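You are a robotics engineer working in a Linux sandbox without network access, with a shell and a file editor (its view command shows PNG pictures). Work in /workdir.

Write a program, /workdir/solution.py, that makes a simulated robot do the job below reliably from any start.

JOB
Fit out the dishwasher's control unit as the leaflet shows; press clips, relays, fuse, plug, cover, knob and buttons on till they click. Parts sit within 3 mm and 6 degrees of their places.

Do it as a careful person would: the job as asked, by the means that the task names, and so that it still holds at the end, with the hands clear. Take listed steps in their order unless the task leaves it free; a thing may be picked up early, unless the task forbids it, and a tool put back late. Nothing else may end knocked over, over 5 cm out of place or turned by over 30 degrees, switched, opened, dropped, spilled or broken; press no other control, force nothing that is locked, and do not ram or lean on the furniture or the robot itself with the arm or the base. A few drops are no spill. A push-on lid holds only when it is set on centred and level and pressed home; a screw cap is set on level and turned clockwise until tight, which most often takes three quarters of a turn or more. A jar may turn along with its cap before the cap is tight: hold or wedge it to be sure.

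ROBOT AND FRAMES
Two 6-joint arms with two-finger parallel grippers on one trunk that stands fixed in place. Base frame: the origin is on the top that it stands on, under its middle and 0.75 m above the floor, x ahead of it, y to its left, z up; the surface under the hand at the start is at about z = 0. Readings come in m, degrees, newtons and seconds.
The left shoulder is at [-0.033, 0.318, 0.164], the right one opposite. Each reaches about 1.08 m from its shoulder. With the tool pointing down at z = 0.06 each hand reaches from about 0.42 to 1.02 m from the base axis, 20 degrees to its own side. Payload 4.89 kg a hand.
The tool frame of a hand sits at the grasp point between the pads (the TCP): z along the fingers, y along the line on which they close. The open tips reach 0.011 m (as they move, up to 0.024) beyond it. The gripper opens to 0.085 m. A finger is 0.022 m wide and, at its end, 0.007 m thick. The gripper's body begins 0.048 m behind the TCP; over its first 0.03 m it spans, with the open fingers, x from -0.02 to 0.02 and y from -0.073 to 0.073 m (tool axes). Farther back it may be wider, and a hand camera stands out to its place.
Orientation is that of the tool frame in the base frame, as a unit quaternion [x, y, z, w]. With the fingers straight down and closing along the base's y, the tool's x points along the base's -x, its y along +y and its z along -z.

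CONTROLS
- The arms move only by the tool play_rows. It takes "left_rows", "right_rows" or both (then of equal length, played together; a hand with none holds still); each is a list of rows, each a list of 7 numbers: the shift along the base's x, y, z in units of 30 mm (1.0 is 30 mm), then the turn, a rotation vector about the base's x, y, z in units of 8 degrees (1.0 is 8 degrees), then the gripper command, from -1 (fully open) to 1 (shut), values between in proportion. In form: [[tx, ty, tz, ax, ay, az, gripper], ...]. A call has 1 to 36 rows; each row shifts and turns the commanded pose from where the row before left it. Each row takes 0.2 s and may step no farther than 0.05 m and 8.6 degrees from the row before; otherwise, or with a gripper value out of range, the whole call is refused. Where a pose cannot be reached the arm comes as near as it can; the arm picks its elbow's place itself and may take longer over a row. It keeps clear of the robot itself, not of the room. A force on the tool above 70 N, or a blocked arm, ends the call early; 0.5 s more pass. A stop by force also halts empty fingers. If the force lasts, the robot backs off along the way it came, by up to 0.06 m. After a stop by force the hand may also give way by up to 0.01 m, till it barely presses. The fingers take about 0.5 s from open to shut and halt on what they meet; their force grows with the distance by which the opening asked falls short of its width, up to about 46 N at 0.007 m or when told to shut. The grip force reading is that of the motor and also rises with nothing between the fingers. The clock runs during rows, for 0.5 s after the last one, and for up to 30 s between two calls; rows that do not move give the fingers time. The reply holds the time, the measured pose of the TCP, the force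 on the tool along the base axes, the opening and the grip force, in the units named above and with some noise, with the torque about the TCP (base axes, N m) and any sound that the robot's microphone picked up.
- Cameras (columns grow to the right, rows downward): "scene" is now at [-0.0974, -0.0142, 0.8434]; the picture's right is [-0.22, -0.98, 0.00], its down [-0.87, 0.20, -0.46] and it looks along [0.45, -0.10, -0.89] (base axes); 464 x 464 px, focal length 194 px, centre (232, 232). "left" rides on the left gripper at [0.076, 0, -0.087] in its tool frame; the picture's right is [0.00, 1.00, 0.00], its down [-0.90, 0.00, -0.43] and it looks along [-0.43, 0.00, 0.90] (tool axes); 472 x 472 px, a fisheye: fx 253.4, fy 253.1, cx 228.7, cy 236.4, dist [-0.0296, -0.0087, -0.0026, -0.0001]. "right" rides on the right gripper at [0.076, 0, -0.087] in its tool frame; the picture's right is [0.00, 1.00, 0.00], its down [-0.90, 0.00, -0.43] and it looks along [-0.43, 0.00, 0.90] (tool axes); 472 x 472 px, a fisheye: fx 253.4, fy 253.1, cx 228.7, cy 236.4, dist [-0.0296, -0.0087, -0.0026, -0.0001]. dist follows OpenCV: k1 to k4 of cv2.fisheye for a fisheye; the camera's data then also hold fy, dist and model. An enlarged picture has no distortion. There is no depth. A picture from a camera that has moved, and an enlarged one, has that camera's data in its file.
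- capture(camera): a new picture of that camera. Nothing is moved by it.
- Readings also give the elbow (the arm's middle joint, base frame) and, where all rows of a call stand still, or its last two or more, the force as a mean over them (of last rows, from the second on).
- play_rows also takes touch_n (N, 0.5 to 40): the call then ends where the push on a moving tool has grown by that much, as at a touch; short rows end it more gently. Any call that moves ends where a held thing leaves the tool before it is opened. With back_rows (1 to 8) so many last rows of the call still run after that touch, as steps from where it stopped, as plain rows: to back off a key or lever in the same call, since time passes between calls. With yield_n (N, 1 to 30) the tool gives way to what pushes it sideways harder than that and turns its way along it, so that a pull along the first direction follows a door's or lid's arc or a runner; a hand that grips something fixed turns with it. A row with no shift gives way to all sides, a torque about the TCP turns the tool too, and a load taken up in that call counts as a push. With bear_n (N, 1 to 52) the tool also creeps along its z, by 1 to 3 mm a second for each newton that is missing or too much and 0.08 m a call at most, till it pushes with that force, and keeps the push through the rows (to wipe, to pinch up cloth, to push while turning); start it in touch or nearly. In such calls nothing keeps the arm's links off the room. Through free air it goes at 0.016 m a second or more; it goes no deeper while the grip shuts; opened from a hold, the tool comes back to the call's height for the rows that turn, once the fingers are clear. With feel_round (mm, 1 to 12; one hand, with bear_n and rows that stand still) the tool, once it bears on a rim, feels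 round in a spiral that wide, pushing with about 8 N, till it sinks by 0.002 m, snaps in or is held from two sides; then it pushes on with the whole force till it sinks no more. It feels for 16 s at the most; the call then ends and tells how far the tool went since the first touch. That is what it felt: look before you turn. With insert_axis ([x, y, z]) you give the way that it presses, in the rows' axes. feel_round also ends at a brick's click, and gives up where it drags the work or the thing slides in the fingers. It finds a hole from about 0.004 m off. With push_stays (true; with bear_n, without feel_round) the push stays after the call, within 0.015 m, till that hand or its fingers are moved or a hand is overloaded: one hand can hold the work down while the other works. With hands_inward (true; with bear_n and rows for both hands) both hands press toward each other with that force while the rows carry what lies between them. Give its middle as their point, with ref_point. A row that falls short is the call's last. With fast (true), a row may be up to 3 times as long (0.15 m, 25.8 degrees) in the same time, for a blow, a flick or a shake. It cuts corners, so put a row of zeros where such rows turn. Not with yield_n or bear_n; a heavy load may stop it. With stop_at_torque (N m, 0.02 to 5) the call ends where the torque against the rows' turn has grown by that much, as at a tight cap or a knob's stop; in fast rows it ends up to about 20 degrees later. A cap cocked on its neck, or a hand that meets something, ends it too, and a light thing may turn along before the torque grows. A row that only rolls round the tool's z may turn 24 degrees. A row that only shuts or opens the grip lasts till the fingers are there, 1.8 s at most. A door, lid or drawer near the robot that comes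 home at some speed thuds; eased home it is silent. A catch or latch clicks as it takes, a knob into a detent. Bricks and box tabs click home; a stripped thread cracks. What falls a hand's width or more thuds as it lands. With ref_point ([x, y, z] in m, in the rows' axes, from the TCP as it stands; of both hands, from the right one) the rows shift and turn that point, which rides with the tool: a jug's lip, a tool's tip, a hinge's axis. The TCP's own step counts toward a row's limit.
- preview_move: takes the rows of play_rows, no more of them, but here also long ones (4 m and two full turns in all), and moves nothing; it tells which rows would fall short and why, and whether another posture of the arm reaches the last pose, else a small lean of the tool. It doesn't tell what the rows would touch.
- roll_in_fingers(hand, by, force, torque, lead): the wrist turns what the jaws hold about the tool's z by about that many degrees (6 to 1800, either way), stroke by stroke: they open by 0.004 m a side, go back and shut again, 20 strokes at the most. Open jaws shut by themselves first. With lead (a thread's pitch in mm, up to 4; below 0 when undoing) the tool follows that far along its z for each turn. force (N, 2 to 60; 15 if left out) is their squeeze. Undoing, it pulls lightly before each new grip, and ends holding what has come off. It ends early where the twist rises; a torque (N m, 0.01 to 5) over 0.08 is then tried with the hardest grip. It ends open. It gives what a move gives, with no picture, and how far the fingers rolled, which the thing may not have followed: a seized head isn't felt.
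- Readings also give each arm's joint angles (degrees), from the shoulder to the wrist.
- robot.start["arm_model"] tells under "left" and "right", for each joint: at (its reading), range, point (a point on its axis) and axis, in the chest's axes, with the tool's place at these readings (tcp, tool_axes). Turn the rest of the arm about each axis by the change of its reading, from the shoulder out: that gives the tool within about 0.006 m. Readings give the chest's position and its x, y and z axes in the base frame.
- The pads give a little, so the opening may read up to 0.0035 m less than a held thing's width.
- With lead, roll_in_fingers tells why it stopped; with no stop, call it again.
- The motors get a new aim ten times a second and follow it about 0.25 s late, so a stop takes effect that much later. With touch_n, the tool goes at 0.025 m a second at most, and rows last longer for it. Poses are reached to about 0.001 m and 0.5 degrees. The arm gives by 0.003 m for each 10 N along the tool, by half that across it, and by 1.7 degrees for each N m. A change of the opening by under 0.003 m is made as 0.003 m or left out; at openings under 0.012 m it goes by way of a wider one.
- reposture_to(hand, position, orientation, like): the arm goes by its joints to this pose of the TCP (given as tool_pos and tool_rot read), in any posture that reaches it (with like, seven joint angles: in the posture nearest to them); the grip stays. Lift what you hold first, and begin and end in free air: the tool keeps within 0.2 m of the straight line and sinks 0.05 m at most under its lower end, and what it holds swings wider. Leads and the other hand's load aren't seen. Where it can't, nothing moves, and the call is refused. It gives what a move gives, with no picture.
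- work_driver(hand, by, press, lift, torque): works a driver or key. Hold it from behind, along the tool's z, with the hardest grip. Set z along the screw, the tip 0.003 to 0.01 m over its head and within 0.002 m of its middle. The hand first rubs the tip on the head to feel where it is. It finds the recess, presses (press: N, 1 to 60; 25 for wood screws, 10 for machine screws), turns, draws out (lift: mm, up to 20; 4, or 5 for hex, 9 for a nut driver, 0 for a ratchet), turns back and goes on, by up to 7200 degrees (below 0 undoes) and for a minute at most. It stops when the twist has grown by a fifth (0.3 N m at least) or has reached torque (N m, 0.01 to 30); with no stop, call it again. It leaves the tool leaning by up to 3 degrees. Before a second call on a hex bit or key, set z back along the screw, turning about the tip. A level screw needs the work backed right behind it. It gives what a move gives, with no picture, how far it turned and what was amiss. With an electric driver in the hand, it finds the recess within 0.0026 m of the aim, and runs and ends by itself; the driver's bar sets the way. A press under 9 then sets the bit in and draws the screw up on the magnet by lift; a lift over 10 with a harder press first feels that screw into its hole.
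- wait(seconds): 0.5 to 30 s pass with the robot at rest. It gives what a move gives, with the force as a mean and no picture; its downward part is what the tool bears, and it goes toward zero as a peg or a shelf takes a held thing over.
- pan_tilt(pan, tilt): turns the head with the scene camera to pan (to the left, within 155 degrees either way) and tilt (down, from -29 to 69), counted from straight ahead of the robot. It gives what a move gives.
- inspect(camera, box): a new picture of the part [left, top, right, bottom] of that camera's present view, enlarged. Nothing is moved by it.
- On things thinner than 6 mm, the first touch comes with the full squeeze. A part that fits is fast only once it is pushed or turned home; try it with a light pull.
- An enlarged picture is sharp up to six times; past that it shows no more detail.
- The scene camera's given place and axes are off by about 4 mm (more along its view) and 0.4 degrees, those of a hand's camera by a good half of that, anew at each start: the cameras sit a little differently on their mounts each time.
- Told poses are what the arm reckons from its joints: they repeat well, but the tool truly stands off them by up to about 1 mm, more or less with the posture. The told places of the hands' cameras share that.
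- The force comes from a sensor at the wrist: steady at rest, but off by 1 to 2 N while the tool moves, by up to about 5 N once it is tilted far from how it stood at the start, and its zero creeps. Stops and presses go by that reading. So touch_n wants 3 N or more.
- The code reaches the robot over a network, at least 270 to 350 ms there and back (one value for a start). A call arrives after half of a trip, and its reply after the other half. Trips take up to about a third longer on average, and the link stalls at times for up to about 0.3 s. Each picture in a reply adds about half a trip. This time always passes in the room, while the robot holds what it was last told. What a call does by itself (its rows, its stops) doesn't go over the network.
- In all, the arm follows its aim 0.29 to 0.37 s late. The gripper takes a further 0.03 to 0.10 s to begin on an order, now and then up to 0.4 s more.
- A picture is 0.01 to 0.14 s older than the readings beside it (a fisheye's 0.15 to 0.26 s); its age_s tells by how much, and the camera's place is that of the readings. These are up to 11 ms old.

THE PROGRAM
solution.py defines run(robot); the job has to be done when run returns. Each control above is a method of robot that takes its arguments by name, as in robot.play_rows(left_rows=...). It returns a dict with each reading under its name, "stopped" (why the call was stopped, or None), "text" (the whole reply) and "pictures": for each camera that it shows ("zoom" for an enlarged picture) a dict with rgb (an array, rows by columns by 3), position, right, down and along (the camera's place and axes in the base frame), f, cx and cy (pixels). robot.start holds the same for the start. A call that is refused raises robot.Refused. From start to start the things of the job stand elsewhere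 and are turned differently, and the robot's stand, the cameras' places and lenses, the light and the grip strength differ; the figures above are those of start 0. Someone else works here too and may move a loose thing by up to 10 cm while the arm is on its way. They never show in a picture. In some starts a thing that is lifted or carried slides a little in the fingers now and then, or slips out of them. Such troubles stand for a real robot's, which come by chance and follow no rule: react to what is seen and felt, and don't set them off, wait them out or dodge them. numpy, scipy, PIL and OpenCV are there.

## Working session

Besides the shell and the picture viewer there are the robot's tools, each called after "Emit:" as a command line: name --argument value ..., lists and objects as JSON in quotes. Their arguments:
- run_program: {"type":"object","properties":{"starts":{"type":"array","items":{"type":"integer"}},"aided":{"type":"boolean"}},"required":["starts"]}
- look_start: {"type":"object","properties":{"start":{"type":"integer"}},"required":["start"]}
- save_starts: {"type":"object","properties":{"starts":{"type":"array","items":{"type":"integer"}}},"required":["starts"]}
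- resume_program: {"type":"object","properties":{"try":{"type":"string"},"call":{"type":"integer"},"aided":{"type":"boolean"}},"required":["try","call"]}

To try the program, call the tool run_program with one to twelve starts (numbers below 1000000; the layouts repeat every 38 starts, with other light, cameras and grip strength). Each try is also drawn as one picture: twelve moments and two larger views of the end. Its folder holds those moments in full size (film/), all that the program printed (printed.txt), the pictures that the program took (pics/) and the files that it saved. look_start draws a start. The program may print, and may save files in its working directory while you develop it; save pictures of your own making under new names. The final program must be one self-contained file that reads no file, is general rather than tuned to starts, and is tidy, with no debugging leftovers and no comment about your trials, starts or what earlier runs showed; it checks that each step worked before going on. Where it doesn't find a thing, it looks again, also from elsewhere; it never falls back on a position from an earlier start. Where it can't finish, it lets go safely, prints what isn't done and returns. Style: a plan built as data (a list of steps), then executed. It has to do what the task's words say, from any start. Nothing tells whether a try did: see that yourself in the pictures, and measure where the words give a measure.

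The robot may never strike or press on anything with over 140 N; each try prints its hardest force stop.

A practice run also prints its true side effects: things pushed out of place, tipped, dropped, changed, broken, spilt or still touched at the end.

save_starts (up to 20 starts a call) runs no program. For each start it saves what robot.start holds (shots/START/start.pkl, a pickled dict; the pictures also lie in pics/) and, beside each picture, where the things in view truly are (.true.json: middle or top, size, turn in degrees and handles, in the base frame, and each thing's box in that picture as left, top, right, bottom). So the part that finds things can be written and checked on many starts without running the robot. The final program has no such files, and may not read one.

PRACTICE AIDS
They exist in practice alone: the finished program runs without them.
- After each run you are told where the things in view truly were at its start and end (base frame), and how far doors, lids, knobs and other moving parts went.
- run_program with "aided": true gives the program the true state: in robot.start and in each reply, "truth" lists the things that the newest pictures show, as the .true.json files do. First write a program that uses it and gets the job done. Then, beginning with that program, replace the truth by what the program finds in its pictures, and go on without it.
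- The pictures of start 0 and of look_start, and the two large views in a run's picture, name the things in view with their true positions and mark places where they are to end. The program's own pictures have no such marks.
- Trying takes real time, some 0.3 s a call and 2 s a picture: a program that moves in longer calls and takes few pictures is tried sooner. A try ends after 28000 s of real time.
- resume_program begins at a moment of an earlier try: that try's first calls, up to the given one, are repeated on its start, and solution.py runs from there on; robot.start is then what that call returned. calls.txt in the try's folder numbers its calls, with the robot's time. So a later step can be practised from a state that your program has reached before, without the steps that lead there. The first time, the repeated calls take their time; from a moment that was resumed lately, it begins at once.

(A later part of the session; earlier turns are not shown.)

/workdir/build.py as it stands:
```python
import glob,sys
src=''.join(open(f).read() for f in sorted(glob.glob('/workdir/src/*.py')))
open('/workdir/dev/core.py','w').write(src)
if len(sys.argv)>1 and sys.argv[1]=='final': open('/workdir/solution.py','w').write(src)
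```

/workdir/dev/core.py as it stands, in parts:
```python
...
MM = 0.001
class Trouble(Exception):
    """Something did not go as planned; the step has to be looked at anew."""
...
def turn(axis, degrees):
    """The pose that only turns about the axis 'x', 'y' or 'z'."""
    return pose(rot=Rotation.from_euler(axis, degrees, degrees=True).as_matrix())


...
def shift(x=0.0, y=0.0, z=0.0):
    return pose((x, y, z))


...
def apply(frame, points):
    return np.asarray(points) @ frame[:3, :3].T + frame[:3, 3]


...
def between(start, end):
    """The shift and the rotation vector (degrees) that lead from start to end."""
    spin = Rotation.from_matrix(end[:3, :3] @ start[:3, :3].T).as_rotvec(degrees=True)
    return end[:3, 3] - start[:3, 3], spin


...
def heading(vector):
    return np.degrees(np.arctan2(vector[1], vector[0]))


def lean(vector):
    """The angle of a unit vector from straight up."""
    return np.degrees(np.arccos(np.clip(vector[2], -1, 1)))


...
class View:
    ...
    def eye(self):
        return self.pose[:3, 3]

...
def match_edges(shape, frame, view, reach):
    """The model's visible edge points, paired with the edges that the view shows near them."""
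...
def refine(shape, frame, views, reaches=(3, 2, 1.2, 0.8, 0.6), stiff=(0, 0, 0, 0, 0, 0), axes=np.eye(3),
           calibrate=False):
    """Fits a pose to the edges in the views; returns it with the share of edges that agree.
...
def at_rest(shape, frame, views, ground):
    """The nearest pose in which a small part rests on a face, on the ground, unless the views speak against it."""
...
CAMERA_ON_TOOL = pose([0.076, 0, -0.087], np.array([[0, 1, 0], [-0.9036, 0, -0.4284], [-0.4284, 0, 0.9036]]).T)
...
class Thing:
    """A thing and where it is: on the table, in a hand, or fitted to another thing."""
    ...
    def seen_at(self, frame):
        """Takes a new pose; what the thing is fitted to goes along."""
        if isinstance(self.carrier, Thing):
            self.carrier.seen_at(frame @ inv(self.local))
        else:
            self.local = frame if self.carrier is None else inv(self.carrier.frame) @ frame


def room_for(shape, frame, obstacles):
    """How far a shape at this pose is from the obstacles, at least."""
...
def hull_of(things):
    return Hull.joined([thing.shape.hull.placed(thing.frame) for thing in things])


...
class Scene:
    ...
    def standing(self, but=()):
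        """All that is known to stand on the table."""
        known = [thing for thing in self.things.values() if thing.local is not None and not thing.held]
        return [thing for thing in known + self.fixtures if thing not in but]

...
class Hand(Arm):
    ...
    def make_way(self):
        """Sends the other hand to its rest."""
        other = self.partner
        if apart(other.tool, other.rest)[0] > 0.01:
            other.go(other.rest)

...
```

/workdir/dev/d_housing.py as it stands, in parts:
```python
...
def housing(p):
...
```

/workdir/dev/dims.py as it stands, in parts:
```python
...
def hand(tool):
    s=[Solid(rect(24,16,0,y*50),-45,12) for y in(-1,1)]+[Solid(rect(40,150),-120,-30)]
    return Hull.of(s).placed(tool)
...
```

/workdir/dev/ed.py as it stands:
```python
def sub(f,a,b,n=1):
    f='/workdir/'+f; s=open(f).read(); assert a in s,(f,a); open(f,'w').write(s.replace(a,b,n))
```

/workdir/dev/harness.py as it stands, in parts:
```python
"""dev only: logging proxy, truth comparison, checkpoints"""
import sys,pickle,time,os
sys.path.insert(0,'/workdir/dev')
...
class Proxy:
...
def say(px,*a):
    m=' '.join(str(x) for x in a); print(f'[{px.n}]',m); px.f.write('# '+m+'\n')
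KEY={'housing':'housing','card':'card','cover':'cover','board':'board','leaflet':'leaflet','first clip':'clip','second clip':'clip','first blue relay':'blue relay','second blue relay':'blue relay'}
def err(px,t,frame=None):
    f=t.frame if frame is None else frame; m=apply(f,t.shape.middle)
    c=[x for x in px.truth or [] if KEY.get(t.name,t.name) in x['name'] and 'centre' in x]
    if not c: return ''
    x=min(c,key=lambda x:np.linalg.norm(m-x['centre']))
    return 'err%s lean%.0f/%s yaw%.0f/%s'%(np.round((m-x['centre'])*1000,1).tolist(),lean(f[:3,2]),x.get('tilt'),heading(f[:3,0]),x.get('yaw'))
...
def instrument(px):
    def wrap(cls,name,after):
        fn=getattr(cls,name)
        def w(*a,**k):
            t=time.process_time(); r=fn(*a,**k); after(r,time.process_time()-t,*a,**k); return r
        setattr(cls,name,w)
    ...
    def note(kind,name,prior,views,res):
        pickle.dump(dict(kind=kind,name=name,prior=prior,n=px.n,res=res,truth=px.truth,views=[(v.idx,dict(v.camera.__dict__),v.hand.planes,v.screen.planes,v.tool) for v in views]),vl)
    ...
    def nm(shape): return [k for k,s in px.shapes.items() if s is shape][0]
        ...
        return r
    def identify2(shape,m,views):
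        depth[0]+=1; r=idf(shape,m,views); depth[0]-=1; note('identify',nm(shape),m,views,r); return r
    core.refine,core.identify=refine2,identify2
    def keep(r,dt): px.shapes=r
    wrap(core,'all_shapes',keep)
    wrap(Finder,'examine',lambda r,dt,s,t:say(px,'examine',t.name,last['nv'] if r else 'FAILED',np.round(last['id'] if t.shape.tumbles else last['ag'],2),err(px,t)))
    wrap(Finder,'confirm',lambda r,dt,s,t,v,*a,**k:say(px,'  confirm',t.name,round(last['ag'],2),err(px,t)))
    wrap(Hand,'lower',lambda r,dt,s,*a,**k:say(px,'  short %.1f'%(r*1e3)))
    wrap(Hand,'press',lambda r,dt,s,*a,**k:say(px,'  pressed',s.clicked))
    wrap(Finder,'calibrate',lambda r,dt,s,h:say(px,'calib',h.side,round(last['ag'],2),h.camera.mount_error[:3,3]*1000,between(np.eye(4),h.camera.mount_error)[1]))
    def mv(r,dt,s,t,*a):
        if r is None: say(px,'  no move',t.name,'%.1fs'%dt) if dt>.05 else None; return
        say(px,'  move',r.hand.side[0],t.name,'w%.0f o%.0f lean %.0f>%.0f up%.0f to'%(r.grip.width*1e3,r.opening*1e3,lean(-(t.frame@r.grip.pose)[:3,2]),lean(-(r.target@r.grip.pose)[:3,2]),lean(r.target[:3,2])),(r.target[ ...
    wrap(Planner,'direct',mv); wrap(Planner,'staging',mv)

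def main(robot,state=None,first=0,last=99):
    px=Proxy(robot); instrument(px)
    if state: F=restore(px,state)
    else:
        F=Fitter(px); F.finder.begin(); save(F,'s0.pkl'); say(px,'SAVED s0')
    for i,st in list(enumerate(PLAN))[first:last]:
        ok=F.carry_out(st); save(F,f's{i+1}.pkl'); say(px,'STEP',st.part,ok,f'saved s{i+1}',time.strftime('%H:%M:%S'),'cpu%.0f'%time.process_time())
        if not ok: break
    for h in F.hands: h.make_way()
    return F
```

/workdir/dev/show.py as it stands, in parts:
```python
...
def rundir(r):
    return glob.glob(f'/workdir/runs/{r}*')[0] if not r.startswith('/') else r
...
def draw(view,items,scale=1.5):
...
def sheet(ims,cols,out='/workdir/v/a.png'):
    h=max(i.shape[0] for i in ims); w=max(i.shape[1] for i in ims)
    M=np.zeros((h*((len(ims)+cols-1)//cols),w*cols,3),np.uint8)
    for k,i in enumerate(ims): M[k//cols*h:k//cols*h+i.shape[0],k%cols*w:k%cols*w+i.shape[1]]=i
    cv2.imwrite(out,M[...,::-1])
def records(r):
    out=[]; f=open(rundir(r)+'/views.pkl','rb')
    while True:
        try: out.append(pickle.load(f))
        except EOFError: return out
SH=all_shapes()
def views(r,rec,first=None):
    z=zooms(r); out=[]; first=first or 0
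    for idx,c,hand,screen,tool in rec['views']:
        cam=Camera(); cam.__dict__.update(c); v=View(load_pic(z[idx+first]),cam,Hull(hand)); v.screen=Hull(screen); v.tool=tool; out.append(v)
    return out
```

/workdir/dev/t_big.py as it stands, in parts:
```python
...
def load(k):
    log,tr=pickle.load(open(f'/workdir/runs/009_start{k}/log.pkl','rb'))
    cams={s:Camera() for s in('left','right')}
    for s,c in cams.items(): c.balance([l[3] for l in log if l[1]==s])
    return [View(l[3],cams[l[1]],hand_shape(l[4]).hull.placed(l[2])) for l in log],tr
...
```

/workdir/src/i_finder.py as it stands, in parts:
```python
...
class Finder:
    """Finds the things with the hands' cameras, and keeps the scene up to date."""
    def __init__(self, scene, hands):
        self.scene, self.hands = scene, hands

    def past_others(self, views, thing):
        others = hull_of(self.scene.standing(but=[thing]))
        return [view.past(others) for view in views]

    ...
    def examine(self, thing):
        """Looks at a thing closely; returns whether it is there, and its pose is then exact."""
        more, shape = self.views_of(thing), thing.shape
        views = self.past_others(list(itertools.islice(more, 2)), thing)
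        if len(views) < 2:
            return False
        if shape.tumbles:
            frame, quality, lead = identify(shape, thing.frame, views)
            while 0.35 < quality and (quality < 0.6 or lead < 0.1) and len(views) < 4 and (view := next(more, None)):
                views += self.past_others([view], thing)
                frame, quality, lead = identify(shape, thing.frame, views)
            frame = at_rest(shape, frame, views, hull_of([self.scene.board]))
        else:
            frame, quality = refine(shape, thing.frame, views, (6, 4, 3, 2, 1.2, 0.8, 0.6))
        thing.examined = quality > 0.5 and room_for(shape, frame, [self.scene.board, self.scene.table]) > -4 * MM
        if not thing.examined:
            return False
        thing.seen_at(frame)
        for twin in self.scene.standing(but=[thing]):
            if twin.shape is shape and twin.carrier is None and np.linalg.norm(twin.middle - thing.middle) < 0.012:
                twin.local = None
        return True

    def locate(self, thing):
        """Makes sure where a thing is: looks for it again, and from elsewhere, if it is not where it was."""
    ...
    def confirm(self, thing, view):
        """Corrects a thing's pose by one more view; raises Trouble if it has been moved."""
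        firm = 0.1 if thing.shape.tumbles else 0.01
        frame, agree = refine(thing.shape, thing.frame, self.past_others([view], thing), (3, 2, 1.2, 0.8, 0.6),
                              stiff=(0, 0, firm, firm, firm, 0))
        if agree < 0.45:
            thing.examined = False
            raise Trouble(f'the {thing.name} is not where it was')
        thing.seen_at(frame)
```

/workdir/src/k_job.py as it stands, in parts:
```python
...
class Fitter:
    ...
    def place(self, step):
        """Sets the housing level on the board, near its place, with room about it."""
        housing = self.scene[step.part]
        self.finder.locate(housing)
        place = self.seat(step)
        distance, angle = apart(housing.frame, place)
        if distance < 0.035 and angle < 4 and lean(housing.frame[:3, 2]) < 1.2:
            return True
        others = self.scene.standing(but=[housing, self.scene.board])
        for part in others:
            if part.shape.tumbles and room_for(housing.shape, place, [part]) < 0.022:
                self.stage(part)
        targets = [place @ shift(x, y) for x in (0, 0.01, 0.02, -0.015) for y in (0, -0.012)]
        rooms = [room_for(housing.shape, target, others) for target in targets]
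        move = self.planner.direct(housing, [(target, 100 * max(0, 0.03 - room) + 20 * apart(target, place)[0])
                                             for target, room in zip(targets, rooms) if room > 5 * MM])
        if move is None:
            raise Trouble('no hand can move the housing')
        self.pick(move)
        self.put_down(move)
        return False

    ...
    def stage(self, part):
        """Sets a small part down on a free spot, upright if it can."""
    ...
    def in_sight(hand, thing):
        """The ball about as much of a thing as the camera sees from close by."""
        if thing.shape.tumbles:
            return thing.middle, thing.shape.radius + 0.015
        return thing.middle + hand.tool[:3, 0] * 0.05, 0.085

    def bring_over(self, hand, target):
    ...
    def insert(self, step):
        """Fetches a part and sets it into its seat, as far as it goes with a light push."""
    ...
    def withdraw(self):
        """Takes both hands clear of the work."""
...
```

```bash
cd /workdir; head -40 runs/023_start3/printed.txt; head -12 runs/023_start13/printed.txt; cat > /tmp/b1.py <<'E'
import sys; sys.path.insert(0,'/workdir/dev')
from show import *
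ims=[]
R=records('023_start3')
for k,r in enumerate(R):
    if r['n'] in range(200,210): 
        print(k,r['name'],r['n'],r['res'][1]); vs=views('023_start3',r); ims.append(draw(vs[0],[(SH[r['name']],r['prior'])],1.3)); ims.append(draw(vs[0],[(SH[r['name']],r['res'][0])],1.3))
R=records('023_start13')
r=[r for r in R if r['name']=='housing' and len(r['views'])==2][0]
ims+=[draw(v,[(SH['housing'],r['res'][0])],1.3) for v in views('023_start13',r)]
st=pickle.load(open(rundir('023_start13')+'/s0.pkl','rb'))
B=st['things']['board'][1]; print(B, r['res'][0])
print(room_for(SH['housing'],r['res'][0],[Thing('b',SH['board'],B)]), apply(r['res'][0],SH['housing'].corners)[:,2].min())
sheet(ims,2)
E
python /tmp/b1.py
```

```text
[44] calib left 0.77 [-0.27  0.03  4.23] [-0.35  0.07 -0.09]
[70] calib right 0.85 [-0.43  0.59 -1.47] [-0.11  0.02 -0.19]
[70] SAVED s0
[76] examine housing 2 0.84 err[0.5, 0.3, -0.7] lean2/2 yaw173/173.0
[82] examine fuse 2 [0.9  0.37] err[-0.5, 0.5, -0.5] lean90/90 yaw79/79.0
[88] examine knob 2 [0.76 0.27] err[0.2, -0.1, -0.0] lean0/0 yaw4/-90.0
[90]   move r fuse w24 o31 lean 30>60 up0 to [ 385. -340.    9.] 1.1s
[93]   confirm fuse 0.98 err[-0.3, 0.8, -0.5] lean90/90 yaw79/79.0
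[94]   short 0.1
[100]   short 0.6
[108] examine plug 2 [0.94 0.46] err[-0.2, -0.3, 0.1] lean0/0 yaw90/-90.0
[109]   move r plug w16 o30 lean 0>0 up0 to [150.  30.   0.] 0.1s
[112]   confirm plug 0.98 err[0.2, -0.2, 0.1] lean0/0 yaw90/-90.0
[113]   short 0.0
[119]   short -0.1
[122]   move r knob w32 o46 lean 0>0 up0 to [ 390. -215.    9.] 0.1s
[125]   confirm knob 0.74 err[-0.2, 0.4, -0.0] lean0/0 yaw5/-90.0
[126]   short -0.9
[132]   short -0.1
[135]   move r housing w6 o20 lean 2>0 up0 to [ 268. -120.    9.] 0.1s
[139]   confirm housing 0.89 err[0.4, 0.6, -0.7] lean2/2 yaw173/173.0
[140]   short -0.4
[147]   short -1.5
[155] examine housing 2 0.82 err[-0.6, -0.5, -0.6] lean0/0 yaw-90/-90.0
[155] STEP housing True saved s1 21:18:50 cpu41
[163] examine card 2 0.8 err[0.3, 0.5, -0.3] lean9/9 yaw133/133.0
[164]   move l card w14 o28 lean 9>0 up0 to [ 269. -137.   24.] 0.1s
[167]   confirm card 0.7 err[0.6, 0.4, -0.5] lean9/9 yaw133/133.0
[168]   short -0.3
card: the housing is not where it was
[177]   short 0.2
[187] examine housing 2 0.82 err[-0.6, -0.5, -0.6] lean0/0 yaw-90/-90.0
[195] examine card 2 0.8 err[0.7, 0.3, -0.1] lean9/9 yaw133/133.0
[196]   move l card w14 o28 lean 9>0 up0 to [ 268. -137.   24.] 0.0s
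[199]   confirm card 0.69 err[1.2, 0.2, -0.5] lean9/9 yaw133/133.0
[200]   short 0.2
card: the housing is not where it was
[209]   short 5.4
[219] examine housing 2 0.82 err[-0.5, -0.2, -0.8] lean0/0 yaw-90/-90.0
[227] examine card 2 0.79 err[0.0, 0.5, 0.0] lean9/9 yaw133/133.0
[47] calib left 0.76 [-1.02  0.09  1.85] [-0.11  0.03  0.01]
[73] calib right 0.79 [-1.8   1.8  -6.48] [ 0.16 -0.16 -0.25]
[73] SAVED s0
[79] examine housing FAILED 0.69 err[-0.9, -0.7, -0.3] lean2/1 yaw137/137.0
[105] examine housing FAILED 0.69 err[-0.8, -0.7, -0.9] lean2/1 yaw137/137.0
[135] examine housing FAILED 0.68 err[-1.2, -0.9, -2.6] lean1/1 yaw137/137.0
[165] examine housing FAILED 0.7 err[-0.9, -0.5, -2.1] lean2/1 yaw137/137.0
housing: the housing is nowhere to be seen
[171] examine housing FAILED 0.69 err[-0.9, -0.5, -2.1] lean2/1 yaw137/137.0
[197] examine housing FAILED 0.68 err[-0.9, -0.8, -1.9] lean3/1 yaw137/137.0
[227] examine housing FAILED 0.69 err[-1.0, -0.9, -2.4] lean1/1 yaw137/137.0
[257] examine housing FAILED 0.69 err[-0.9, -0.5, -2.4] lean2/1 yaw137/137.0
73 card 205 0.5591683857877874
74 card 205 0.5483077305427148
75 card 205 0.5477984703354644
76 card 205 0.562294104337838
77 card 205 0.5422150370864534
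78 card 205 0.5422648090906307
79 card 205 0.5398563119831264
80 card 205 0.5278416675187371
81 card 205 0.5275115876090153
82 card 205 0.5308919694507177
83 housing 206 0.0
[[ 0.    1.    0.    0.31]
 [-1.    0.    0.   -0.13]
 [ 0.   -0.    1.   -0.  ]
 [ 0.    0.    0.    1.  ]] [[-0.73 -0.68 -0.    0.21]
 [ 0.68 -0.73  0.02 -0.08]
 [-0.02  0.01  1.    0.01]
 [ 0.    0.    0.    1.  ]]
-0.0044948227934675814 0.003410965400767124
```

View /workdir/v/a.png

```text
read_image /workdir/v/a.png failed: ret.returncode=1, ret.stderr=b'convert: the picture is 1228x7368 pixels; each side may be at most 4096\n'
```

```bash
cd /workdir && cat > /tmp/b1.py <<'E'
import sys; sys.path.insert(0,'/workdir/dev')
from show import *
ims=[]
R=records('023_start3')
for k in (74,83):
    r=R[k]; vs=views('023_start3',r); ims.append(draw(vs[0],[(SH[r['name']],r['res'][0])],1.2))
R=records('023_start13')
r=[r for r in R if r['name']=='housing' and len(r['views'])==2][0]
ims+=[draw(v,[(SH['housing'],r['res'][0])],1.2) for v in views('023_start13',r)]
print([t for t in r['truth'] if 'hous' in t['name']], lean(r['res'][0][:3,2]))
sheet(ims,2)
E
python /tmp/b1.py
```

```text
[{'name': 'control housing', 'centre': [0.213, -0.082, 0.027], 'size': [0.22, 0.13, 0.038], 'yaw': 137.0, 'tilt': 1, 'foot_top_z': [0.006, 0.047]}] 1.139420314013666
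```

View /workdir/v/a.png

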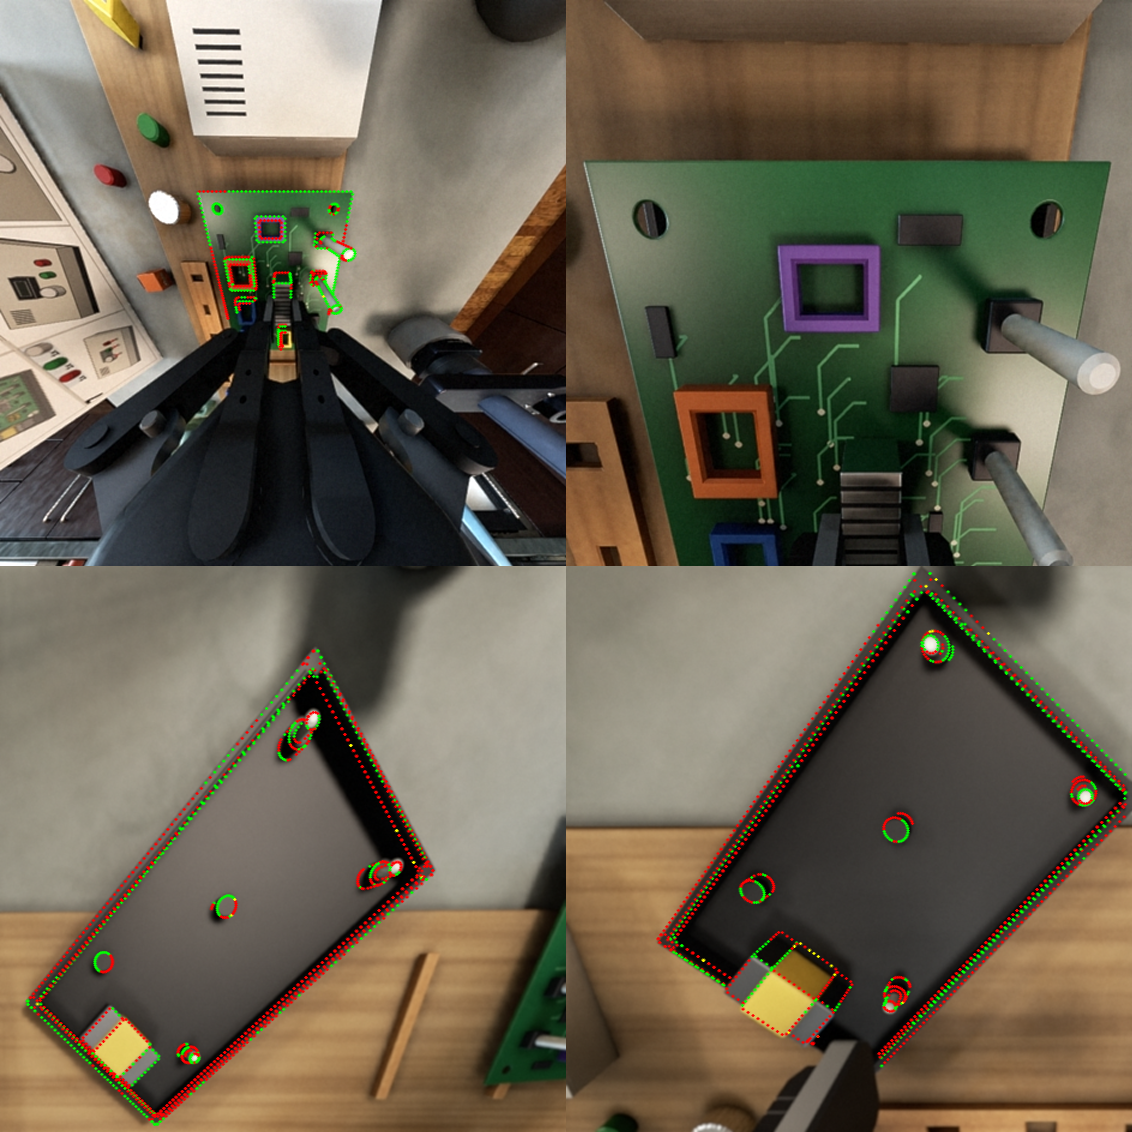

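```bash
cd /workdir && cat > /tmp/b2.py <<'E'
import sys; sys.path.insert(0,'/workdir/dev')
from show import *
for run in ('023_start1','023_start3','023_start13','023_start27'):
    R=records(run)
    for r in R:
        if 4<=len(r['views'])<=6 and r['name'] in('card','cover') and r['n']<80:
            sh=SH[r['name']]; tr=[t for t in r['truth'] if r['name'] in t['name']]
            for mode in (0,1):
                vs=views(run,r); cam=vs[0].camera; m0=cam.mount_error.copy(); cam.mount_error=np.eye(4)
                for v in vs: v.camera=cam
                f=r['prior'].copy()
                if mode:
                    if r['name']!='cover': continue
                    f=shift(f[0,3],f[1,3],0.009)@turn('z',heading(f[:3,0]))
                g,a=refine(sh,f,vs,(6,5,4,3,2,1.5,1,.8,.6),stiff=(0,0,mode*3,mode*3,mode*3,0),calibrate=True)
                print(run,r['name'],len(vs),mode,round(a,2),'mount',cam.mount_error[:3,3]*1000,between(np.eye(4),cam.mount_error)[1],'err',np.round((apply(g,sh.middle)-tr[0]['centre'])*1000,1) if tr else '', 'z %.1f lean %.2f'%(g[2,3]*1e3,lean(g[:3,2])))
R=records('023_start13')
for r in [r for r in R if r['name']=='housing' and len(r['views'])==2][:3]:
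    print(apply(r['res'][0],SH['housing'].middle)*1000,r['res'][0][:3,2],[ (v[4][:3,3]*1000).round() for v in r['views']], r['views'][0][1]['mount_error'][:3,3]*1000)
E
python /tmp/b2.py
```

```text
023_start1 cover 6 0 0.83 mount [ 0.68 -0.39  0.05] [ 0.23  0.09 -0.08] err [-0.2 -0.1 -0.7] z 9.1 lean 0.10
023_start1 cover 6 1 0.83 mount [ 0.77 -0.57  0.06] [ 0.18  0.07 -0.05] err [-0.2 -0.1 -0.7] z 9.0 lean 0.00
023_start1 card 5 0 0.81 mount [-1.09  0.37 -1.49] [ 0.03 -0.12 -0.02] err [ 0.4  0.4 -0.2] z 8.4 lean 9.27
023_start3 card 6 0 0.77 mount [-0.27  0.03  4.23] [-0.35  0.07 -0.09] err [0.1 0.4 0. ] z 15.6 lean 9.31
023_start3 cover 6 0 0.85 mount [-0.43  0.59 -1.47] [-0.11  0.02 -0.19] err [-0.1 -0.1 -0.5] z 9.2 lean 0.03
023_start3 cover 6 1 0.85 mount [-0.32  0.59 -1.24] [-0.09 -0.   -0.17] err [-0.1 -0.1 -0.7] z 9.0 lean 0.00
023_start13 card 5 0 0.76 mount [-1.02  0.09  1.85] [-0.11  0.03  0.01] err [-0.6 -0.4 -0.7] z 13.6 lean 6.10
023_start13 cover 6 0 0.79 mount [-1.8   1.8  -6.48] [ 0.16 -0.16 -0.25] err [-0.2 -0.1 -0.2] z 9.5 lean 0.24
023_start13 cover 6 1 0.78 mount [-1.34  1.36 -6.09] [ 0.1  -0.28 -0.15] err [-0.2 -0.  -0.7] z 9.0 lean 0.00
023_start27 card 5 0 0.77 mount [ 1.66 -2.65 -2.57] [-0.13  0.04  0.31] err [-0.5  0.5 -0.5] z 14.0 lean 9.31
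023_start27 cover 6 0 0.77 mount [ 2.7  -0.57  0.17] [-0.15  0.15 -0.43] err [ 0.  -0.5 -0.3] z 9.5 lean 0.08
023_start27 cover 6 1 0.77 mount [ 2.94 -0.75  0.57] [-0.14  0.09 -0.36] err [ 0.  -0.4 -0.7] z 9.0 lean 0.00
[212.78 -82.32  24.78] [-0.    0.02  1.  ] [array([ 308., -165.,  198.]), array([212.,  -0., 198.])] [-1.8   1.8  -6.48]
[212.66 -82.35  24.69] [-0.    0.02  1.  ] [array([ 309., -165.,  198.]), array([212.,  -1., 198.])] [-1.8   1.8  -6.48]
[212.76 -82.24  24.9 ] [-0.    0.02  1.  ] [array([ 309., -165.,  195.]), array([211.,   0., 195.])] [-1.8   1.8  -6.48]
```

```bash
cd /workdir && ls runs/023_start1; ls runs/023_start1/film | head -20; head -5 runs/023_start1/calls.txt; du -sh runs; df -h /workdir | tail -1; free -m; cat > /tmp/e3.py <<'E'
import sys; sys.path.insert(0,'/workdir/dev')
from ed import sub
sub('src/i_finder.py','''            frame = at_rest(shape, frame, views, hull_of([self.scene.board]))
        else:
            frame, quality = refine(shape, thing.frame, views, (6, 4, 3, 2, 1.2, 0.8, 0.6))
        thing.examined = quality > 0.5 and room_for(shape, frame, [self.scene.board, self.scene.table]) > -4 * MM
''','''        else:
            frame, quality = refine(shape, thing.frame, views, (6, 4, 3, 2, 1.2, 0.8, 0.6))
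        if shape.tumbles or frame[2, 3] < 0.015:
            frame = at_rest(shape, frame, views, hull_of([self.scene.board]))
        sunk = shape.tumbles and room_for(shape, frame, [self.scene.board, self.scene.table]) < -4 * MM
        thing.examined = quality > 0.5 and not sunk
''')
sub('src/i_finder.py','''        """Corrects a thing's pose by one more view; raises Trouble if it has been moved."""
        firm = 0.1 if thing.shape.tumbles else 0.01
        frame, agree = refine(thing.shape, thing.frame, self.past_others([view], thing), (3, 2, 1.2, 0.8, 0.6),
                              stiff=(0, 0, firm, firm, firm, 0))
        if agree < 0.45:
            thing.examined = False
            raise Trouble(f'the {thing.name} is not where it was')
        thing.seen_at(frame)
''','''        """Corrects a thing's pose by one more view, if that shows enough of it; raises Trouble if it has been moved.

        A single view is not believed a third time in a row against what close looks have shown.
        """
        views, firm = self.past_others([view], thing), 0.1 if thing.shape.tumbles else 0.01
        match = match_edges(thing.shape, thing.frame, view, MM)
        if match is None or len(match[0]) < 40:
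            return
        frame, agree = refine(thing.shape, thing.frame, views, (3, 2, 1.2, 0.8, 0.6), (0, 0, firm, firm, firm, 0))
        self.alarms[thing] = 0 if agree > 0.45 else self.alarms[thing] + 1
        if agree > 0.45:
            thing.seen_at(frame)
        elif self.alarms[thing] % 3:
            thing.examined = False
            raise Trouble(f'the {thing.name} is not where it was')
''')
sub('src/i_finder.py','''        self.scene, self.hands = scene, hands
''','''        self.scene, self.hands, self.alarms = scene, hands, Counter()
''')
sub('src/k_job.py','''        for part in others:
            if part.shape.tumbles and room_for(housing.shape, place, [part]) < 0.022:
                self.stage(part)
''','''
        def in_the_way(thing):
            return thing.shape.tumbles and thing.local is not None and room_for(housing.shape, place, [thing]) < 0.02

        for part in filter(in_the_way, others):
            self.finder.locate(part)
            if in_the_way(part):
                self.stage(part)
        others = self.scene.standing(but=[housing, self.scene.board])
''')
sub('src/k_job.py','''        return thing.middle + hand.tool[:3, 0] * 0.05, 0.085
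''','''        point = thing.middle + hand.tool[:3, 0] * 0.05
        return point, 0.5 * np.linalg.norm(point - apply(hand.tool, CAMERA_ON_TOOL[:3, 3]))
''')
sub('dev/harness.py',"print(f'[{px.n}]',m); px.f.write('# '+m+'\\n')","px.f.write('# '+m+'\\n')")
sub('dev/harness.py',"    for h in F.hands: h.make_way()\n    return F","    F.withdraw(); print('END',st.part,ok,'cpu%.0f'%time.process_time(),'rss',resource.getrusage(0).ru_maxrss//1000)\n    return F")
sub('dev/harness.py',"import sys,pickle,time,os","import sys,pickle,time,os,resource")
sub('dev/harness.py',"    px=Proxy(robot); instrument(px)\n","    px=Proxy(robot); instrument(px)\n    core.print=lambda *a:(print(px.n,*a),say(px,'TROUBLE',*a))\n")
sub('dev/harness.py',"""    wrap(Hand,'lower',""","""    fl=Finder.follow_load
    def follow(hand,view):
        b=hand.load.frame; depth[0]+=1; fl(hand,view); depth[0]-=1; a=hand.load.frame; note('load',nm(hand.load.shape),b,[view],(a,0)); m=hand.load.shape.middle
        say(px,'  grip',np.round((apply(a,m)-apply(b,m))@hand.tool[:3,:3]*1e3,1),np.round(between(b,a)[1]@hand.tool[:3,:3],1),err(px,hand.load))
    Finder.follow_load=staticmethod(follow)
    wrap(Hand,'lower',""")
E
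python /tmp/e3.py; python build.py; cat > dev/lg.sh <<'E'
#!/bin/bash
# lg.sh run from to : notes only, with call numbers
awk -v a=${2:-0} -v b=${3:-99999} '{if($1+0>0)n=$1+0; if($1=="#"&&n>=a&&n<=b){$1=n; print}}' /workdir/runs/$1*/trace.txt | cut -c1-${4:-150}
E
chmod +x dev/lg.sh; cat > solution.py <<'E'
import sys; sys.path.insert(0,'/workdir/dev')
from harness import *
def run(robot): main(robot)
E
(while true; do free -m | awk '/Mem/{print strftime("%H:%M:%S"),$3,$7}' >> /tmp/mem.log; sleep 10; done) > /dev/null 2>&1 &
```

```text
calls.txt
film
film.png
pics
printed.txt
s0.pkl
s1.pkl
s2.pkl
solution.py
trace.txt
views.pkl
00_0s.png
01_19s.png
02_39s.png
03_60s.png
04_78s.png
05_96s.png
06_121s.png
07_152s.png
08_180s.png
09_213s.png
10_244s.png
11_283s.png
1 0.5 s preview_move
2 5.3 s play_rows
3 5.6 s preview_move
4 9.0 s play_rows
5 9.3 s inspect
388M	runs
/dev/vda        252G  1.9G   80G   3% /
               total        used        free      shared  buff/cache   available
Mem:            3984         316        3586          13         303        3668
Swap:              0           0           0
```

Emit:
run_program --starts '[1,3,13,27,8,20]' --aided true

```text
start 1: the program ran to its end; ended at 368 s after 181 calls; force stops 0; side effects: none; picture: runs/024_start1/film.png
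truly, at the start (base frame, m): control housing middle [0.231, -0.015, 0.026], turned 171.0 degrees; circuit card middle [0.162, 0.168, 0.035], turned 98.0 degrees; white clip middle [0.429, -0.279, 0.007], turned 84.0 degrees; white clip middle [0.377, -0.293, 0.016], turned -141.0 degrees; blue relay middle [0.381, 0.272, 0.018], turned -23.0 degrees; blue relay middle [0.476, 0.169, 0.009], turned -76.0 degrees; orange relay middle [0.42, 0.14, 0.02], turned 148.0 degrees; fuse middle [0.488, 0.098, 0.007], turned 14.0 degrees; coding plug middle [0.381, -0.027, 0.023], turned -90.0 degrees; control cover middle [0.264, -0.274, 0.036], turned -90.0 degrees; program knob middle [0.381, -0.109, 0.019], turned -90.0 degrees; green button middle [0.381, -0.179, 0.017], turned -90.0 degrees; red button middle [0.438, -0.162, 0.008], turned 56.0 degrees; teal napkin middle [0.419, -0.506, 0.019], its own corners [[0.491, -0.514, 0.002], [0.465, -0.587, 0.001], [0.424, -0.536, 0.049], [0.442, -0.422, 0.001]], 26% lying open; control unit leaflet middle [0.572, -0.144, 0.133], turned -88.0 degrees; control unit parts board middle [0.306, -0.029, 0.009], turned -90.0 degrees
truly, at the end (base frame, m): control housing middle [0.264, -0.039, 0.028], turned -90.0 degrees; circuit card middle [0.264, -0.056, 0.051], turned -90.0 degrees; white clip middle [0.429, -0.279, 0.007], turned 84.0 degrees; white clip middle [0.22, 0.018, 0.034], turned -140.0 degrees; blue relay middle [0.381, 0.272, 0.018], turned -23.0 degrees; blue relay middle [0.476, 0.169, 0.009], turned -76.0 degrees; orange relay middle [0.42, 0.14, 0.02], turned 148.0 degrees; fuse middle [0.488, 0.098, 0.007], turned 14.0 degrees; coding plug middle [0.381, -0.027, 0.023], turned -90.0 degrees; control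 cover middle [0.264, -0.274, 0.036], turned -90.0 degrees; program knob middle [0.386, -0.114, 0.019], turned -92.0 degrees; green button middle [0.381, -0.179, 0.017], turned -90.0 degrees; red button middle [0.438, -0.162, 0.008], turned 56.0 degrees; teal napkin middle [0.419, -0.506, 0.019], its own corners [[0.491, -0.514, 0.002], [0.465, -0.587, 0.001], [0.424, -0.536, 0.049], [0.442, -0.422, 0.001]], 26% lying open; green shorts middle [0.502, 0.479, 0.031], its own corners (two of the hem, then the upper outer ends) [[0.543, 0.525, 0.001], [0.436, 0.505, 0.001], [0.424, 0.494, 0.034], [0.499, 0.584, 0.002]], the middle of its top edge [0.422, 0.444, 0.057], 22% lying open
179 second clip: no hand can take the second clip
179 second clip: no hand can take the second clip
179 second clip: no hand can take the second clip
179 second clip: no hand can take the second clip
179 second clip: no hand can take the second clip
179 second clip: no hand can take the second clip
179 second clip: no hand can take the second clip
179 second clip: no hand can take the second clip
END second clip False cpu55 rss 300

start 3: the program ran to its end; ended at 2165 s after 1114 calls; force stops 0; side effects: none; picture: runs/024_start3/film.png
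truly, at the start (base frame, m): control housing middle [0.197, -0.094, 0.025], turned 173.0 degrees; circuit card middle [0.21, 0.123, 0.042], turned 133.0 degrees; white clip middle [0.412, -0.394, 0.016], turned -19.0 degrees; white clip middle [0.367, -0.406, 0.016], turned 96.0 degrees; blue relay middle [0.378, 0.164, 0.019], turned 172.0 degrees; blue relay middle [0.453, 0.071, 0.009], turned 42.0 degrees; orange relay middle [0.454, -0.122, 0.011], turned -83.0 degrees; fuse middle [0.343, -0.232, 0.016], turned 79.0 degrees; coding plug middle [0.385, -0.128, 0.023], turned -90.0 degrees; control cover middle [0.268, -0.375, 0.036], turned -90.0 degrees; program knob middle [0.385, -0.21, 0.019], turned -90.0 degrees; green button middle [0.385, -0.28, 0.017], turned -90.0 degrees; red button middle [0.454, -0.247, 0.008], turned 6.0 degrees; control unit leaflet middle [0.618, -0.131, 0.133], turned -89.0 degrees; teal napkin middle [0.419, -0.606, 0.019], its own corners [[0.491, -0.614, 0.002], [0.465, -0.687, 0.001], [0.424, -0.636, 0.049], [0.442, -0.522, 0.001]], 26% lying open; control unit parts board middle [0.31, -0.13, 0.009], turned -90.0 degrees
truly, at the end (base frame, m): control housing middle [0.268, -0.12, 0.028], turned -90.0 degrees; circuit card middle [0.268, -0.137, 0.051], turned -90.0 degrees; white clip middle [0.395, -0.355, 0.016], turned 52.0 degrees; white clip middle [0.225, -0.063, 0.034], turned 100.0 degrees; blue relay middle [0.378, 0.163, 0.018], turned 173.0 degrees; blue relay middle [0.453, 0.071, 0.009], turned 42.0 degrees; orange relay middle [0.454, -0.122, 0.011], turned -83.0 degrees; fuse middle [0.136, 0.071, 0.013], turned 60.0 degrees; coding plug middle [0.385, -0.128, 0.023], turned -90.0 degrees; control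 cover middle [0.268, -0.375, 0.036], turned -90.0 degrees; program knob middle [0.391, -0.214, 0.019], turned -100.0 degrees; green button middle [0.385, -0.28, 0.017], turned -90.0 degrees; red button middle [0.454, -0.247, 0.008], turned 6.0 degrees; teal napkin middle [0.419, -0.606, 0.019], its own corners [[0.491, -0.614, 0.002], [0.465, -0.687, 0.001], [0.424, -0.636, 0.049], [0.442, -0.522, 0.001]], 26% lying open; green shorts middle [0.502, 0.379, 0.031], its own corners (two of the hem, then the upper outer ends) [[0.543, 0.425, 0.001], [0.436, 0.405, 0.001], [0.424, 0.394, 0.034], [0.499, 0.484, 0.002]], the middle of its top edge [0.422, 0.344, 0.057], 22% lying open
314 second clip: no hand can bring the second clip to its seat
428 second clip: no hand can bring the second clip to its seat
542 second clip: no hand can bring the second clip to its seat
656 second clip: no hand can bring the second clip to its seat
770 second clip: no hand can bring the second clip to its seat
884 second clip: no hand can bring the second clip to its seat
998 second clip: no hand can bring the second clip to its seat
1112 second clip: no hand can bring the second clip to its seat
END second clip False cpu326 rss 296

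start 13: the program ran to its end; ended at 2221 s after 1078 calls; force stops 0; side effects: none; picture: runs/024_start13/film.png
truly, at the start (base frame, m): control housing middle [0.213, -0.082, 0.027], turned 137.0 degrees; circuit card middle [0.221, 0.19, 0.041], turned 2.0 degrees; white clip middle [0.395, -0.403, 0.016], turned 131.0 degrees; white clip middle [0.361, -0.41, 0.016], turned 42.0 degrees; blue relay middle [0.412, 0.178, 0.018], turned 162.0 degrees; blue relay middle [0.446, 0.047, 0.009], turned 38.0 degrees; orange relay middle [0.44, -0.159, 0.015], turned 123.0 degrees; fuse middle [0.449, -0.21, 0.007], turned 70.0 degrees; coding plug middle [0.385, -0.128, 0.023], turned -90.0 degrees; control cover middle [0.268, -0.375, 0.036], turned -90.0 degrees; program knob middle [0.385, -0.21, 0.019], turned -90.0 degrees; green button middle [0.385, -0.28, 0.017], turned -90.0 degrees; red button middle [0.454, -0.289, 0.008], turned 165.0 degrees; control unit leaflet middle [0.586, -0.176, 0.133], turned -88.0 degrees; teal napkin middle [0.42, -0.605, 0.019], its own corners [[0.491, -0.613, 0.002], [0.465, -0.687, 0.001], [0.424, -0.636, 0.049], [0.442, -0.522, 0.001]], 26% lying open; control unit parts board middle [0.31, -0.13, 0.009], turned -90.0 degrees
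truly, at the end (base frame, m): control housing middle [0.268, -0.12, 0.028], turned -90.0 degrees; circuit card middle [0.268, -0.137, 0.051], turned -90.0 degrees; white clip middle [0.395, -0.4, 0.016], turned -20.0 degrees; white clip middle [0.224, -0.063, 0.034], turned 40.0 degrees; blue relay middle [0.412, 0.178, 0.018], turned 162.0 degrees; blue relay middle [0.446, 0.047, 0.009], turned 38.0 degrees; orange relay middle [0.441, -0.159, 0.015], turned 122.0 degrees; fuse middle [0.449, -0.21, 0.007], turned 70.0 degrees; coding plug middle [0.385, -0.128, 0.023], turned -90.0 degrees; control cover middle [0.268, -0.375, 0.036], turned -90.0 degrees; program knob middle [0.385, -0.21, 0.019], turned -90.0 degrees; green button middle [0.385, -0.28, 0.017], turned -90.0 degrees; red button middle [0.454, -0.289, 0.008], turned 165.0 degrees; teal napkin middle [0.42, -0.605, 0.019], its own corners [[0.491, -0.613, 0.002], [0.465, -0.687, 0.001], [0.424, -0.636, 0.049], [0.442, -0.522, 0.001]], 26% lying open; green shorts middle [0.502, 0.379, 0.031], its own corners (two of the hem, then the upper outer ends) [[0.542, 0.425, 0.001], [0.436, 0.406, 0.001], [0.424, 0.394, 0.034], [0.499, 0.484, 0.002]], the middle of its top edge [0.422, 0.344, 0.057], 22% lying open
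272 second clip: no hand can bring the second clip to its seat
389 second clip: no hand can bring the second clip to its seat
503 second clip: no hand can bring the second clip to its seat
617 second clip: no hand can bring the second clip to its seat
731 second clip: no hand can bring the second clip to its seat
845 second clip: no hand can bring the second clip to its seat
959 second clip: no hand can bring the second clip to its seat
1076 second clip: no hand can bring the second clip to its seat
END second clip False cpu351 rss 309

start 27: the program ran to its end; ended at 1863 s after 1122 calls; force stops 0; side effects: none; picture: runs/024_start27/film.png
truly, at the start (base frame, m): control housing middle [0.195, -0.101, 0.026], turned -49.0 degrees; circuit card middle [0.2, 0.145, 0.041], turned 24.0 degrees; white clip middle [0.452, -0.409, 0.007], turned -63.0 degrees; white clip middle [0.395, -0.441, 0.016], turned 69.0 degrees; blue relay middle [0.424, 0.173, 0.018], turned -143.0 degrees; blue relay middle [0.352, -0.089, 0.018], turned -83.0 degrees; orange relay middle [0.461, -0.113, 0.011], turned 25.0 degrees; fuse middle [0.462, -0.016, 0.007], turned -81.0 degrees; coding plug middle [0.385, -0.128, 0.023], turned -90.0 degrees; control cover middle [0.268, -0.375, 0.036], turned -90.0 degrees; program knob middle [0.385, -0.21, 0.019], turned -90.0 degrees; green button middle [0.385, -0.28, 0.017], turned -90.0 degrees; red button middle [0.482, -0.187, 0.008], turned -83.0 degrees; control unit leaflet middle [0.618, -0.114, 0.133], turned -89.0 degrees; teal napkin middle [0.419, -0.606, 0.019], its own corners [[0.491, -0.614, 0.002], [0.465, -0.687, 0.001], [0.424, -0.636, 0.049], [0.442, -0.522, 0.001]], 26% lying open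; control unit parts board middle [0.31, -0.13, 0.009], turned -90.0 degrees
truly, at the end (base frame, m): control housing middle [0.256, -0.104, 0.028], turned -90.0 degrees; circuit card middle [0.257, -0.121, 0.051], turned -90.0 degrees; white clip middle [0.16, 0.092, 0.008], turned -85.0 degrees; white clip middle [0.213, -0.047, 0.034], turned 67.0 degrees; blue relay middle [0.424, 0.173, 0.018], turned -143.0 degrees; blue relay middle [0.395, -0.374, 0.023], turned -90.0 degrees; orange relay middle [0.461, -0.113, 0.011], turned 25.0 degrees; fuse middle [0.462, -0.016, 0.007], turned -81.0 degrees; coding plug middle [0.385, -0.128, 0.023], turned -90.0 degrees; control cover middle [0.268, -0.375, 0.036], turned -90.0 degrees; program knob middle [0.39, -0.21, 0.019], turned -79.0 degrees; green button middle [0.385, -0.28, 0.017], turned -90.0 degrees; red button middle [0.482, -0.187, 0.008], turned -83.0 degrees; teal napkin middle [0.419, -0.606, 0.019], its own corners [[0.491, -0.614, 0.002], [0.465, -0.687, 0.001], [0.424, -0.636, 0.049], [0.442, -0.522, 0.001]], 26% lying open; green shorts middle [0.502, 0.379, 0.031], its own corners (two of the hem, then the upper outer ends) [[0.543, 0.425, 0.001], [0.436, 0.405, 0.001], [0.424, 0.394, 0.034], [0.499, 0.484, 0.002]], the middle of its top edge [0.422, 0.344, 0.057], 22% lying open
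319 second clip: no hand can bring the second clip to its seat
436 second clip: no hand can bring the second clip to its seat
550 second clip: no hand can bring the second clip to its seat
664 second clip: no hand can bring the second clip to its seat
778 second clip: no hand can bring the second clip to its seat
892 second clip: no hand can bring the second clip to its seat
1006 second clip: no hand can bring the second clip to its seat
1120 second clip: no hand can bring the second clip to its seat
END second clip False cpu139 rss 305

start 8: the program ran to its end; ended at 2230 s after 1170 calls; force stops 0; side effects: none; picture: runs/024_start8/film.png
truly, at the start (base frame, m): control housing middle [0.191, -0.121, 0.026], turned 130.0 degrees; circuit card middle [0.24, 0.119, 0.044], turned -123.0 degrees; white clip middle [0.435, -0.395, 0.007], turned 91.0 degrees; white clip middle [0.4, -0.431, 0.016], turned -177.0 degrees; blue relay middle [0.424, 0.119, 0.018], turned -55.0 degrees; blue relay middle [0.473, -0.084, 0.009], turned -60.0 degrees; orange relay middle [0.468, 0.044, 0.011], turned 126.0 degrees; fuse middle [0.46, -0.007, 0.007], turned -89.0 degrees; coding plug middle [0.385, -0.128, 0.023], turned -90.0 degrees; control cover middle [0.268, -0.375, 0.036], turned -90.0 degrees; program knob middle [0.385, -0.21, 0.019], turned -90.0 degrees; green button middle [0.385, -0.28, 0.017], turned -90.0 degrees; red button middle [0.462, -0.214, 0.008], turned 28.0 degrees; control unit leaflet middle [0.605, -0.131, 0.133], turned -89.0 degrees; teal napkin middle [0.419, -0.606, 0.019], its own corners [[0.491, -0.614, 0.002], [0.465, -0.687, 0.001], [0.424, -0.636, 0.049], [0.442, -0.522, 0.001]], 26% lying open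; control unit parts board middle [0.31, -0.13, 0.009], turned -90.0 degrees
truly, at the end (base frame, m): control housing middle [0.268, -0.131, 0.028], turned -90.0 degrees; circuit card middle [0.268, -0.148, 0.051], turned -91.0 degrees; white clip middle [0.391, -0.399, 0.017], turned 59.0 degrees; white clip middle [0.224, -0.073, 0.034], turned -179.0 degrees; blue relay middle [0.424, 0.119, 0.018], turned -55.0 degrees; blue relay middle [0.473, -0.084, 0.009], turned -60.0 degrees; orange relay middle [0.468, 0.044, 0.011], turned 126.0 degrees; fuse middle [0.46, -0.007, 0.007], turned -89.0 degrees; coding plug middle [0.385, -0.128, 0.023], turned -90.0 degrees; control cover middle [0.268, -0.375, 0.036], turned -90.0 degrees; program knob middle [0.395, -0.215, 0.019], turned -104.0 degrees; green button middle [0.385, -0.28, 0.017], turned -90.0 degrees; red button middle [0.462, -0.214, 0.008], turned 28.0 degrees; teal napkin middle [0.419, -0.606, 0.019], its own corners [[0.491, -0.614, 0.002], [0.465, -0.687, 0.001], [0.424, -0.636, 0.049], [0.442, -0.522, 0.001]], 26% lying open; green shorts middle [0.502, 0.379, 0.031], its own corners (two of the hem, then the upper outer ends) [[0.543, 0.425, 0.001], [0.436, 0.405, 0.001], [0.424, 0.394, 0.034], [0.499, 0.484, 0.002]], the middle of its top edge [0.422, 0.344, 0.057], 22% lying open
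289 second clip: no hand can bring the second clip to its seat
421 second clip: no hand can bring the second clip to its seat
553 second clip: no hand can bring the second clip to its seat
685 second clip: no hand can bring the second clip to its seat
802 second clip: no hand can bring the second clip to its seat
922 second clip: no hand can bring the second clip to its seat
1051 second clip: no hand can bring the second clip to its seat
1168 second clip: no hand can bring the second clip to its seat
END second clip False cpu223 rss 303

start 20: the program ran to its end; ended at 2178 s after 1044 calls; force stops 0; side effects: none; picture: runs/024_start20/film.png
truly, at the start (base frame, m): control housing middle [0.268, -0.12, 0.028], turned -90.0 degrees; circuit card middle [0.27, 0.11, 0.044], turned -90.0 degrees; white clip middle [0.435, -0.425, 0.007], turned 45.0 degrees; white clip middle [0.398, -0.393, 0.016], turned -160.0 degrees; blue relay middle [0.372, 0.187, 0.018], turned -69.0 degrees; blue relay middle [0.463, -0.01, 0.009], turned -38.0 degrees; orange relay middle [0.449, 0.034, 0.011], turned 126.0 degrees; fuse middle [0.425, -0.064, 0.016], turned 172.0 degrees; coding plug middle [0.385, -0.128, 0.023], turned -90.0 degrees; control cover middle [0.268, -0.375, 0.036], turned -90.0 degrees; program knob middle [0.385, -0.21, 0.019], turned -90.0 degrees; green button middle [0.385, -0.28, 0.017], turned -90.0 degrees; red button middle [0.439, -0.138, 0.009], turned -91.0 degrees; control unit leaflet middle [0.61, -0.141, 0.133], turned -91.0 degrees; teal napkin middle [0.419, -0.606, 0.019], its own corners [[0.491, -0.614, 0.002], [0.465, -0.687, 0.001], [0.424, -0.636, 0.049], [0.442, -0.522, 0.001]], 26% lying open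; control unit parts board middle [0.31, -0.13, 0.009], turned -90.0 degrees
truly, at the end (base frame, m): control housing middle [0.268, -0.12, 0.028], turned -90.0 degrees; circuit card middle [0.268, -0.137, 0.051], turned -90.0 degrees; white clip middle [0.39, -0.355, 0.016], turned 96.0 degrees; white clip middle [0.224, -0.063, 0.034], turned -162.0 degrees; blue relay middle [0.372, 0.187, 0.018], turned -69.0 degrees; blue relay middle [0.463, -0.01, 0.009], turned -38.0 degrees; orange relay middle [0.449, 0.034, 0.011], turned 126.0 degrees; fuse middle [0.425, -0.064, 0.016], turned 172.0 degrees; coding plug middle [0.385, -0.128, 0.023], turned -90.0 degrees; control cover middle [0.268, -0.375, 0.036], turned -90.0 degrees; program knob middle [0.385, -0.21, 0.019], turned -90.0 degrees; green button middle [0.385, -0.28, 0.017], turned -90.0 degrees; red button middle [0.439, -0.138, 0.009], turned -91.0 degrees; teal napkin middle [0.419, -0.606, 0.019], its own corners [[0.491, -0.614, 0.002], [0.465, -0.687, 0.001], [0.424, -0.636, 0.049], [0.442, -0.522, 0.001]], 26% lying open; green shorts middle [0.502, 0.379, 0.031], its own corners (two of the hem, then the upper outer ends) [[0.543, 0.425, 0.001], [0.436, 0.405, 0.001], [0.424, 0.394, 0.034], [0.499, 0.484, 0.002]], the middle of its top edge [0.422, 0.344, 0.057], 22% lying open
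244 second clip: no hand can bring the second clip to its seat
358 second clip: no hand can bring the second clip to its seat
472 second clip: no hand can bring the second clip to its seat
586 second clip: no hand can bring the second clip to its seat
700 second clip: no hand can bring the second clip to its seat
814 second clip: no hand can bring the second clip to its seat
928 second clip: no hand can bring the second clip to its seat
1042 second clip: no hand can bring the second clip to its seat
END second clip False cpu310 rss 304
```

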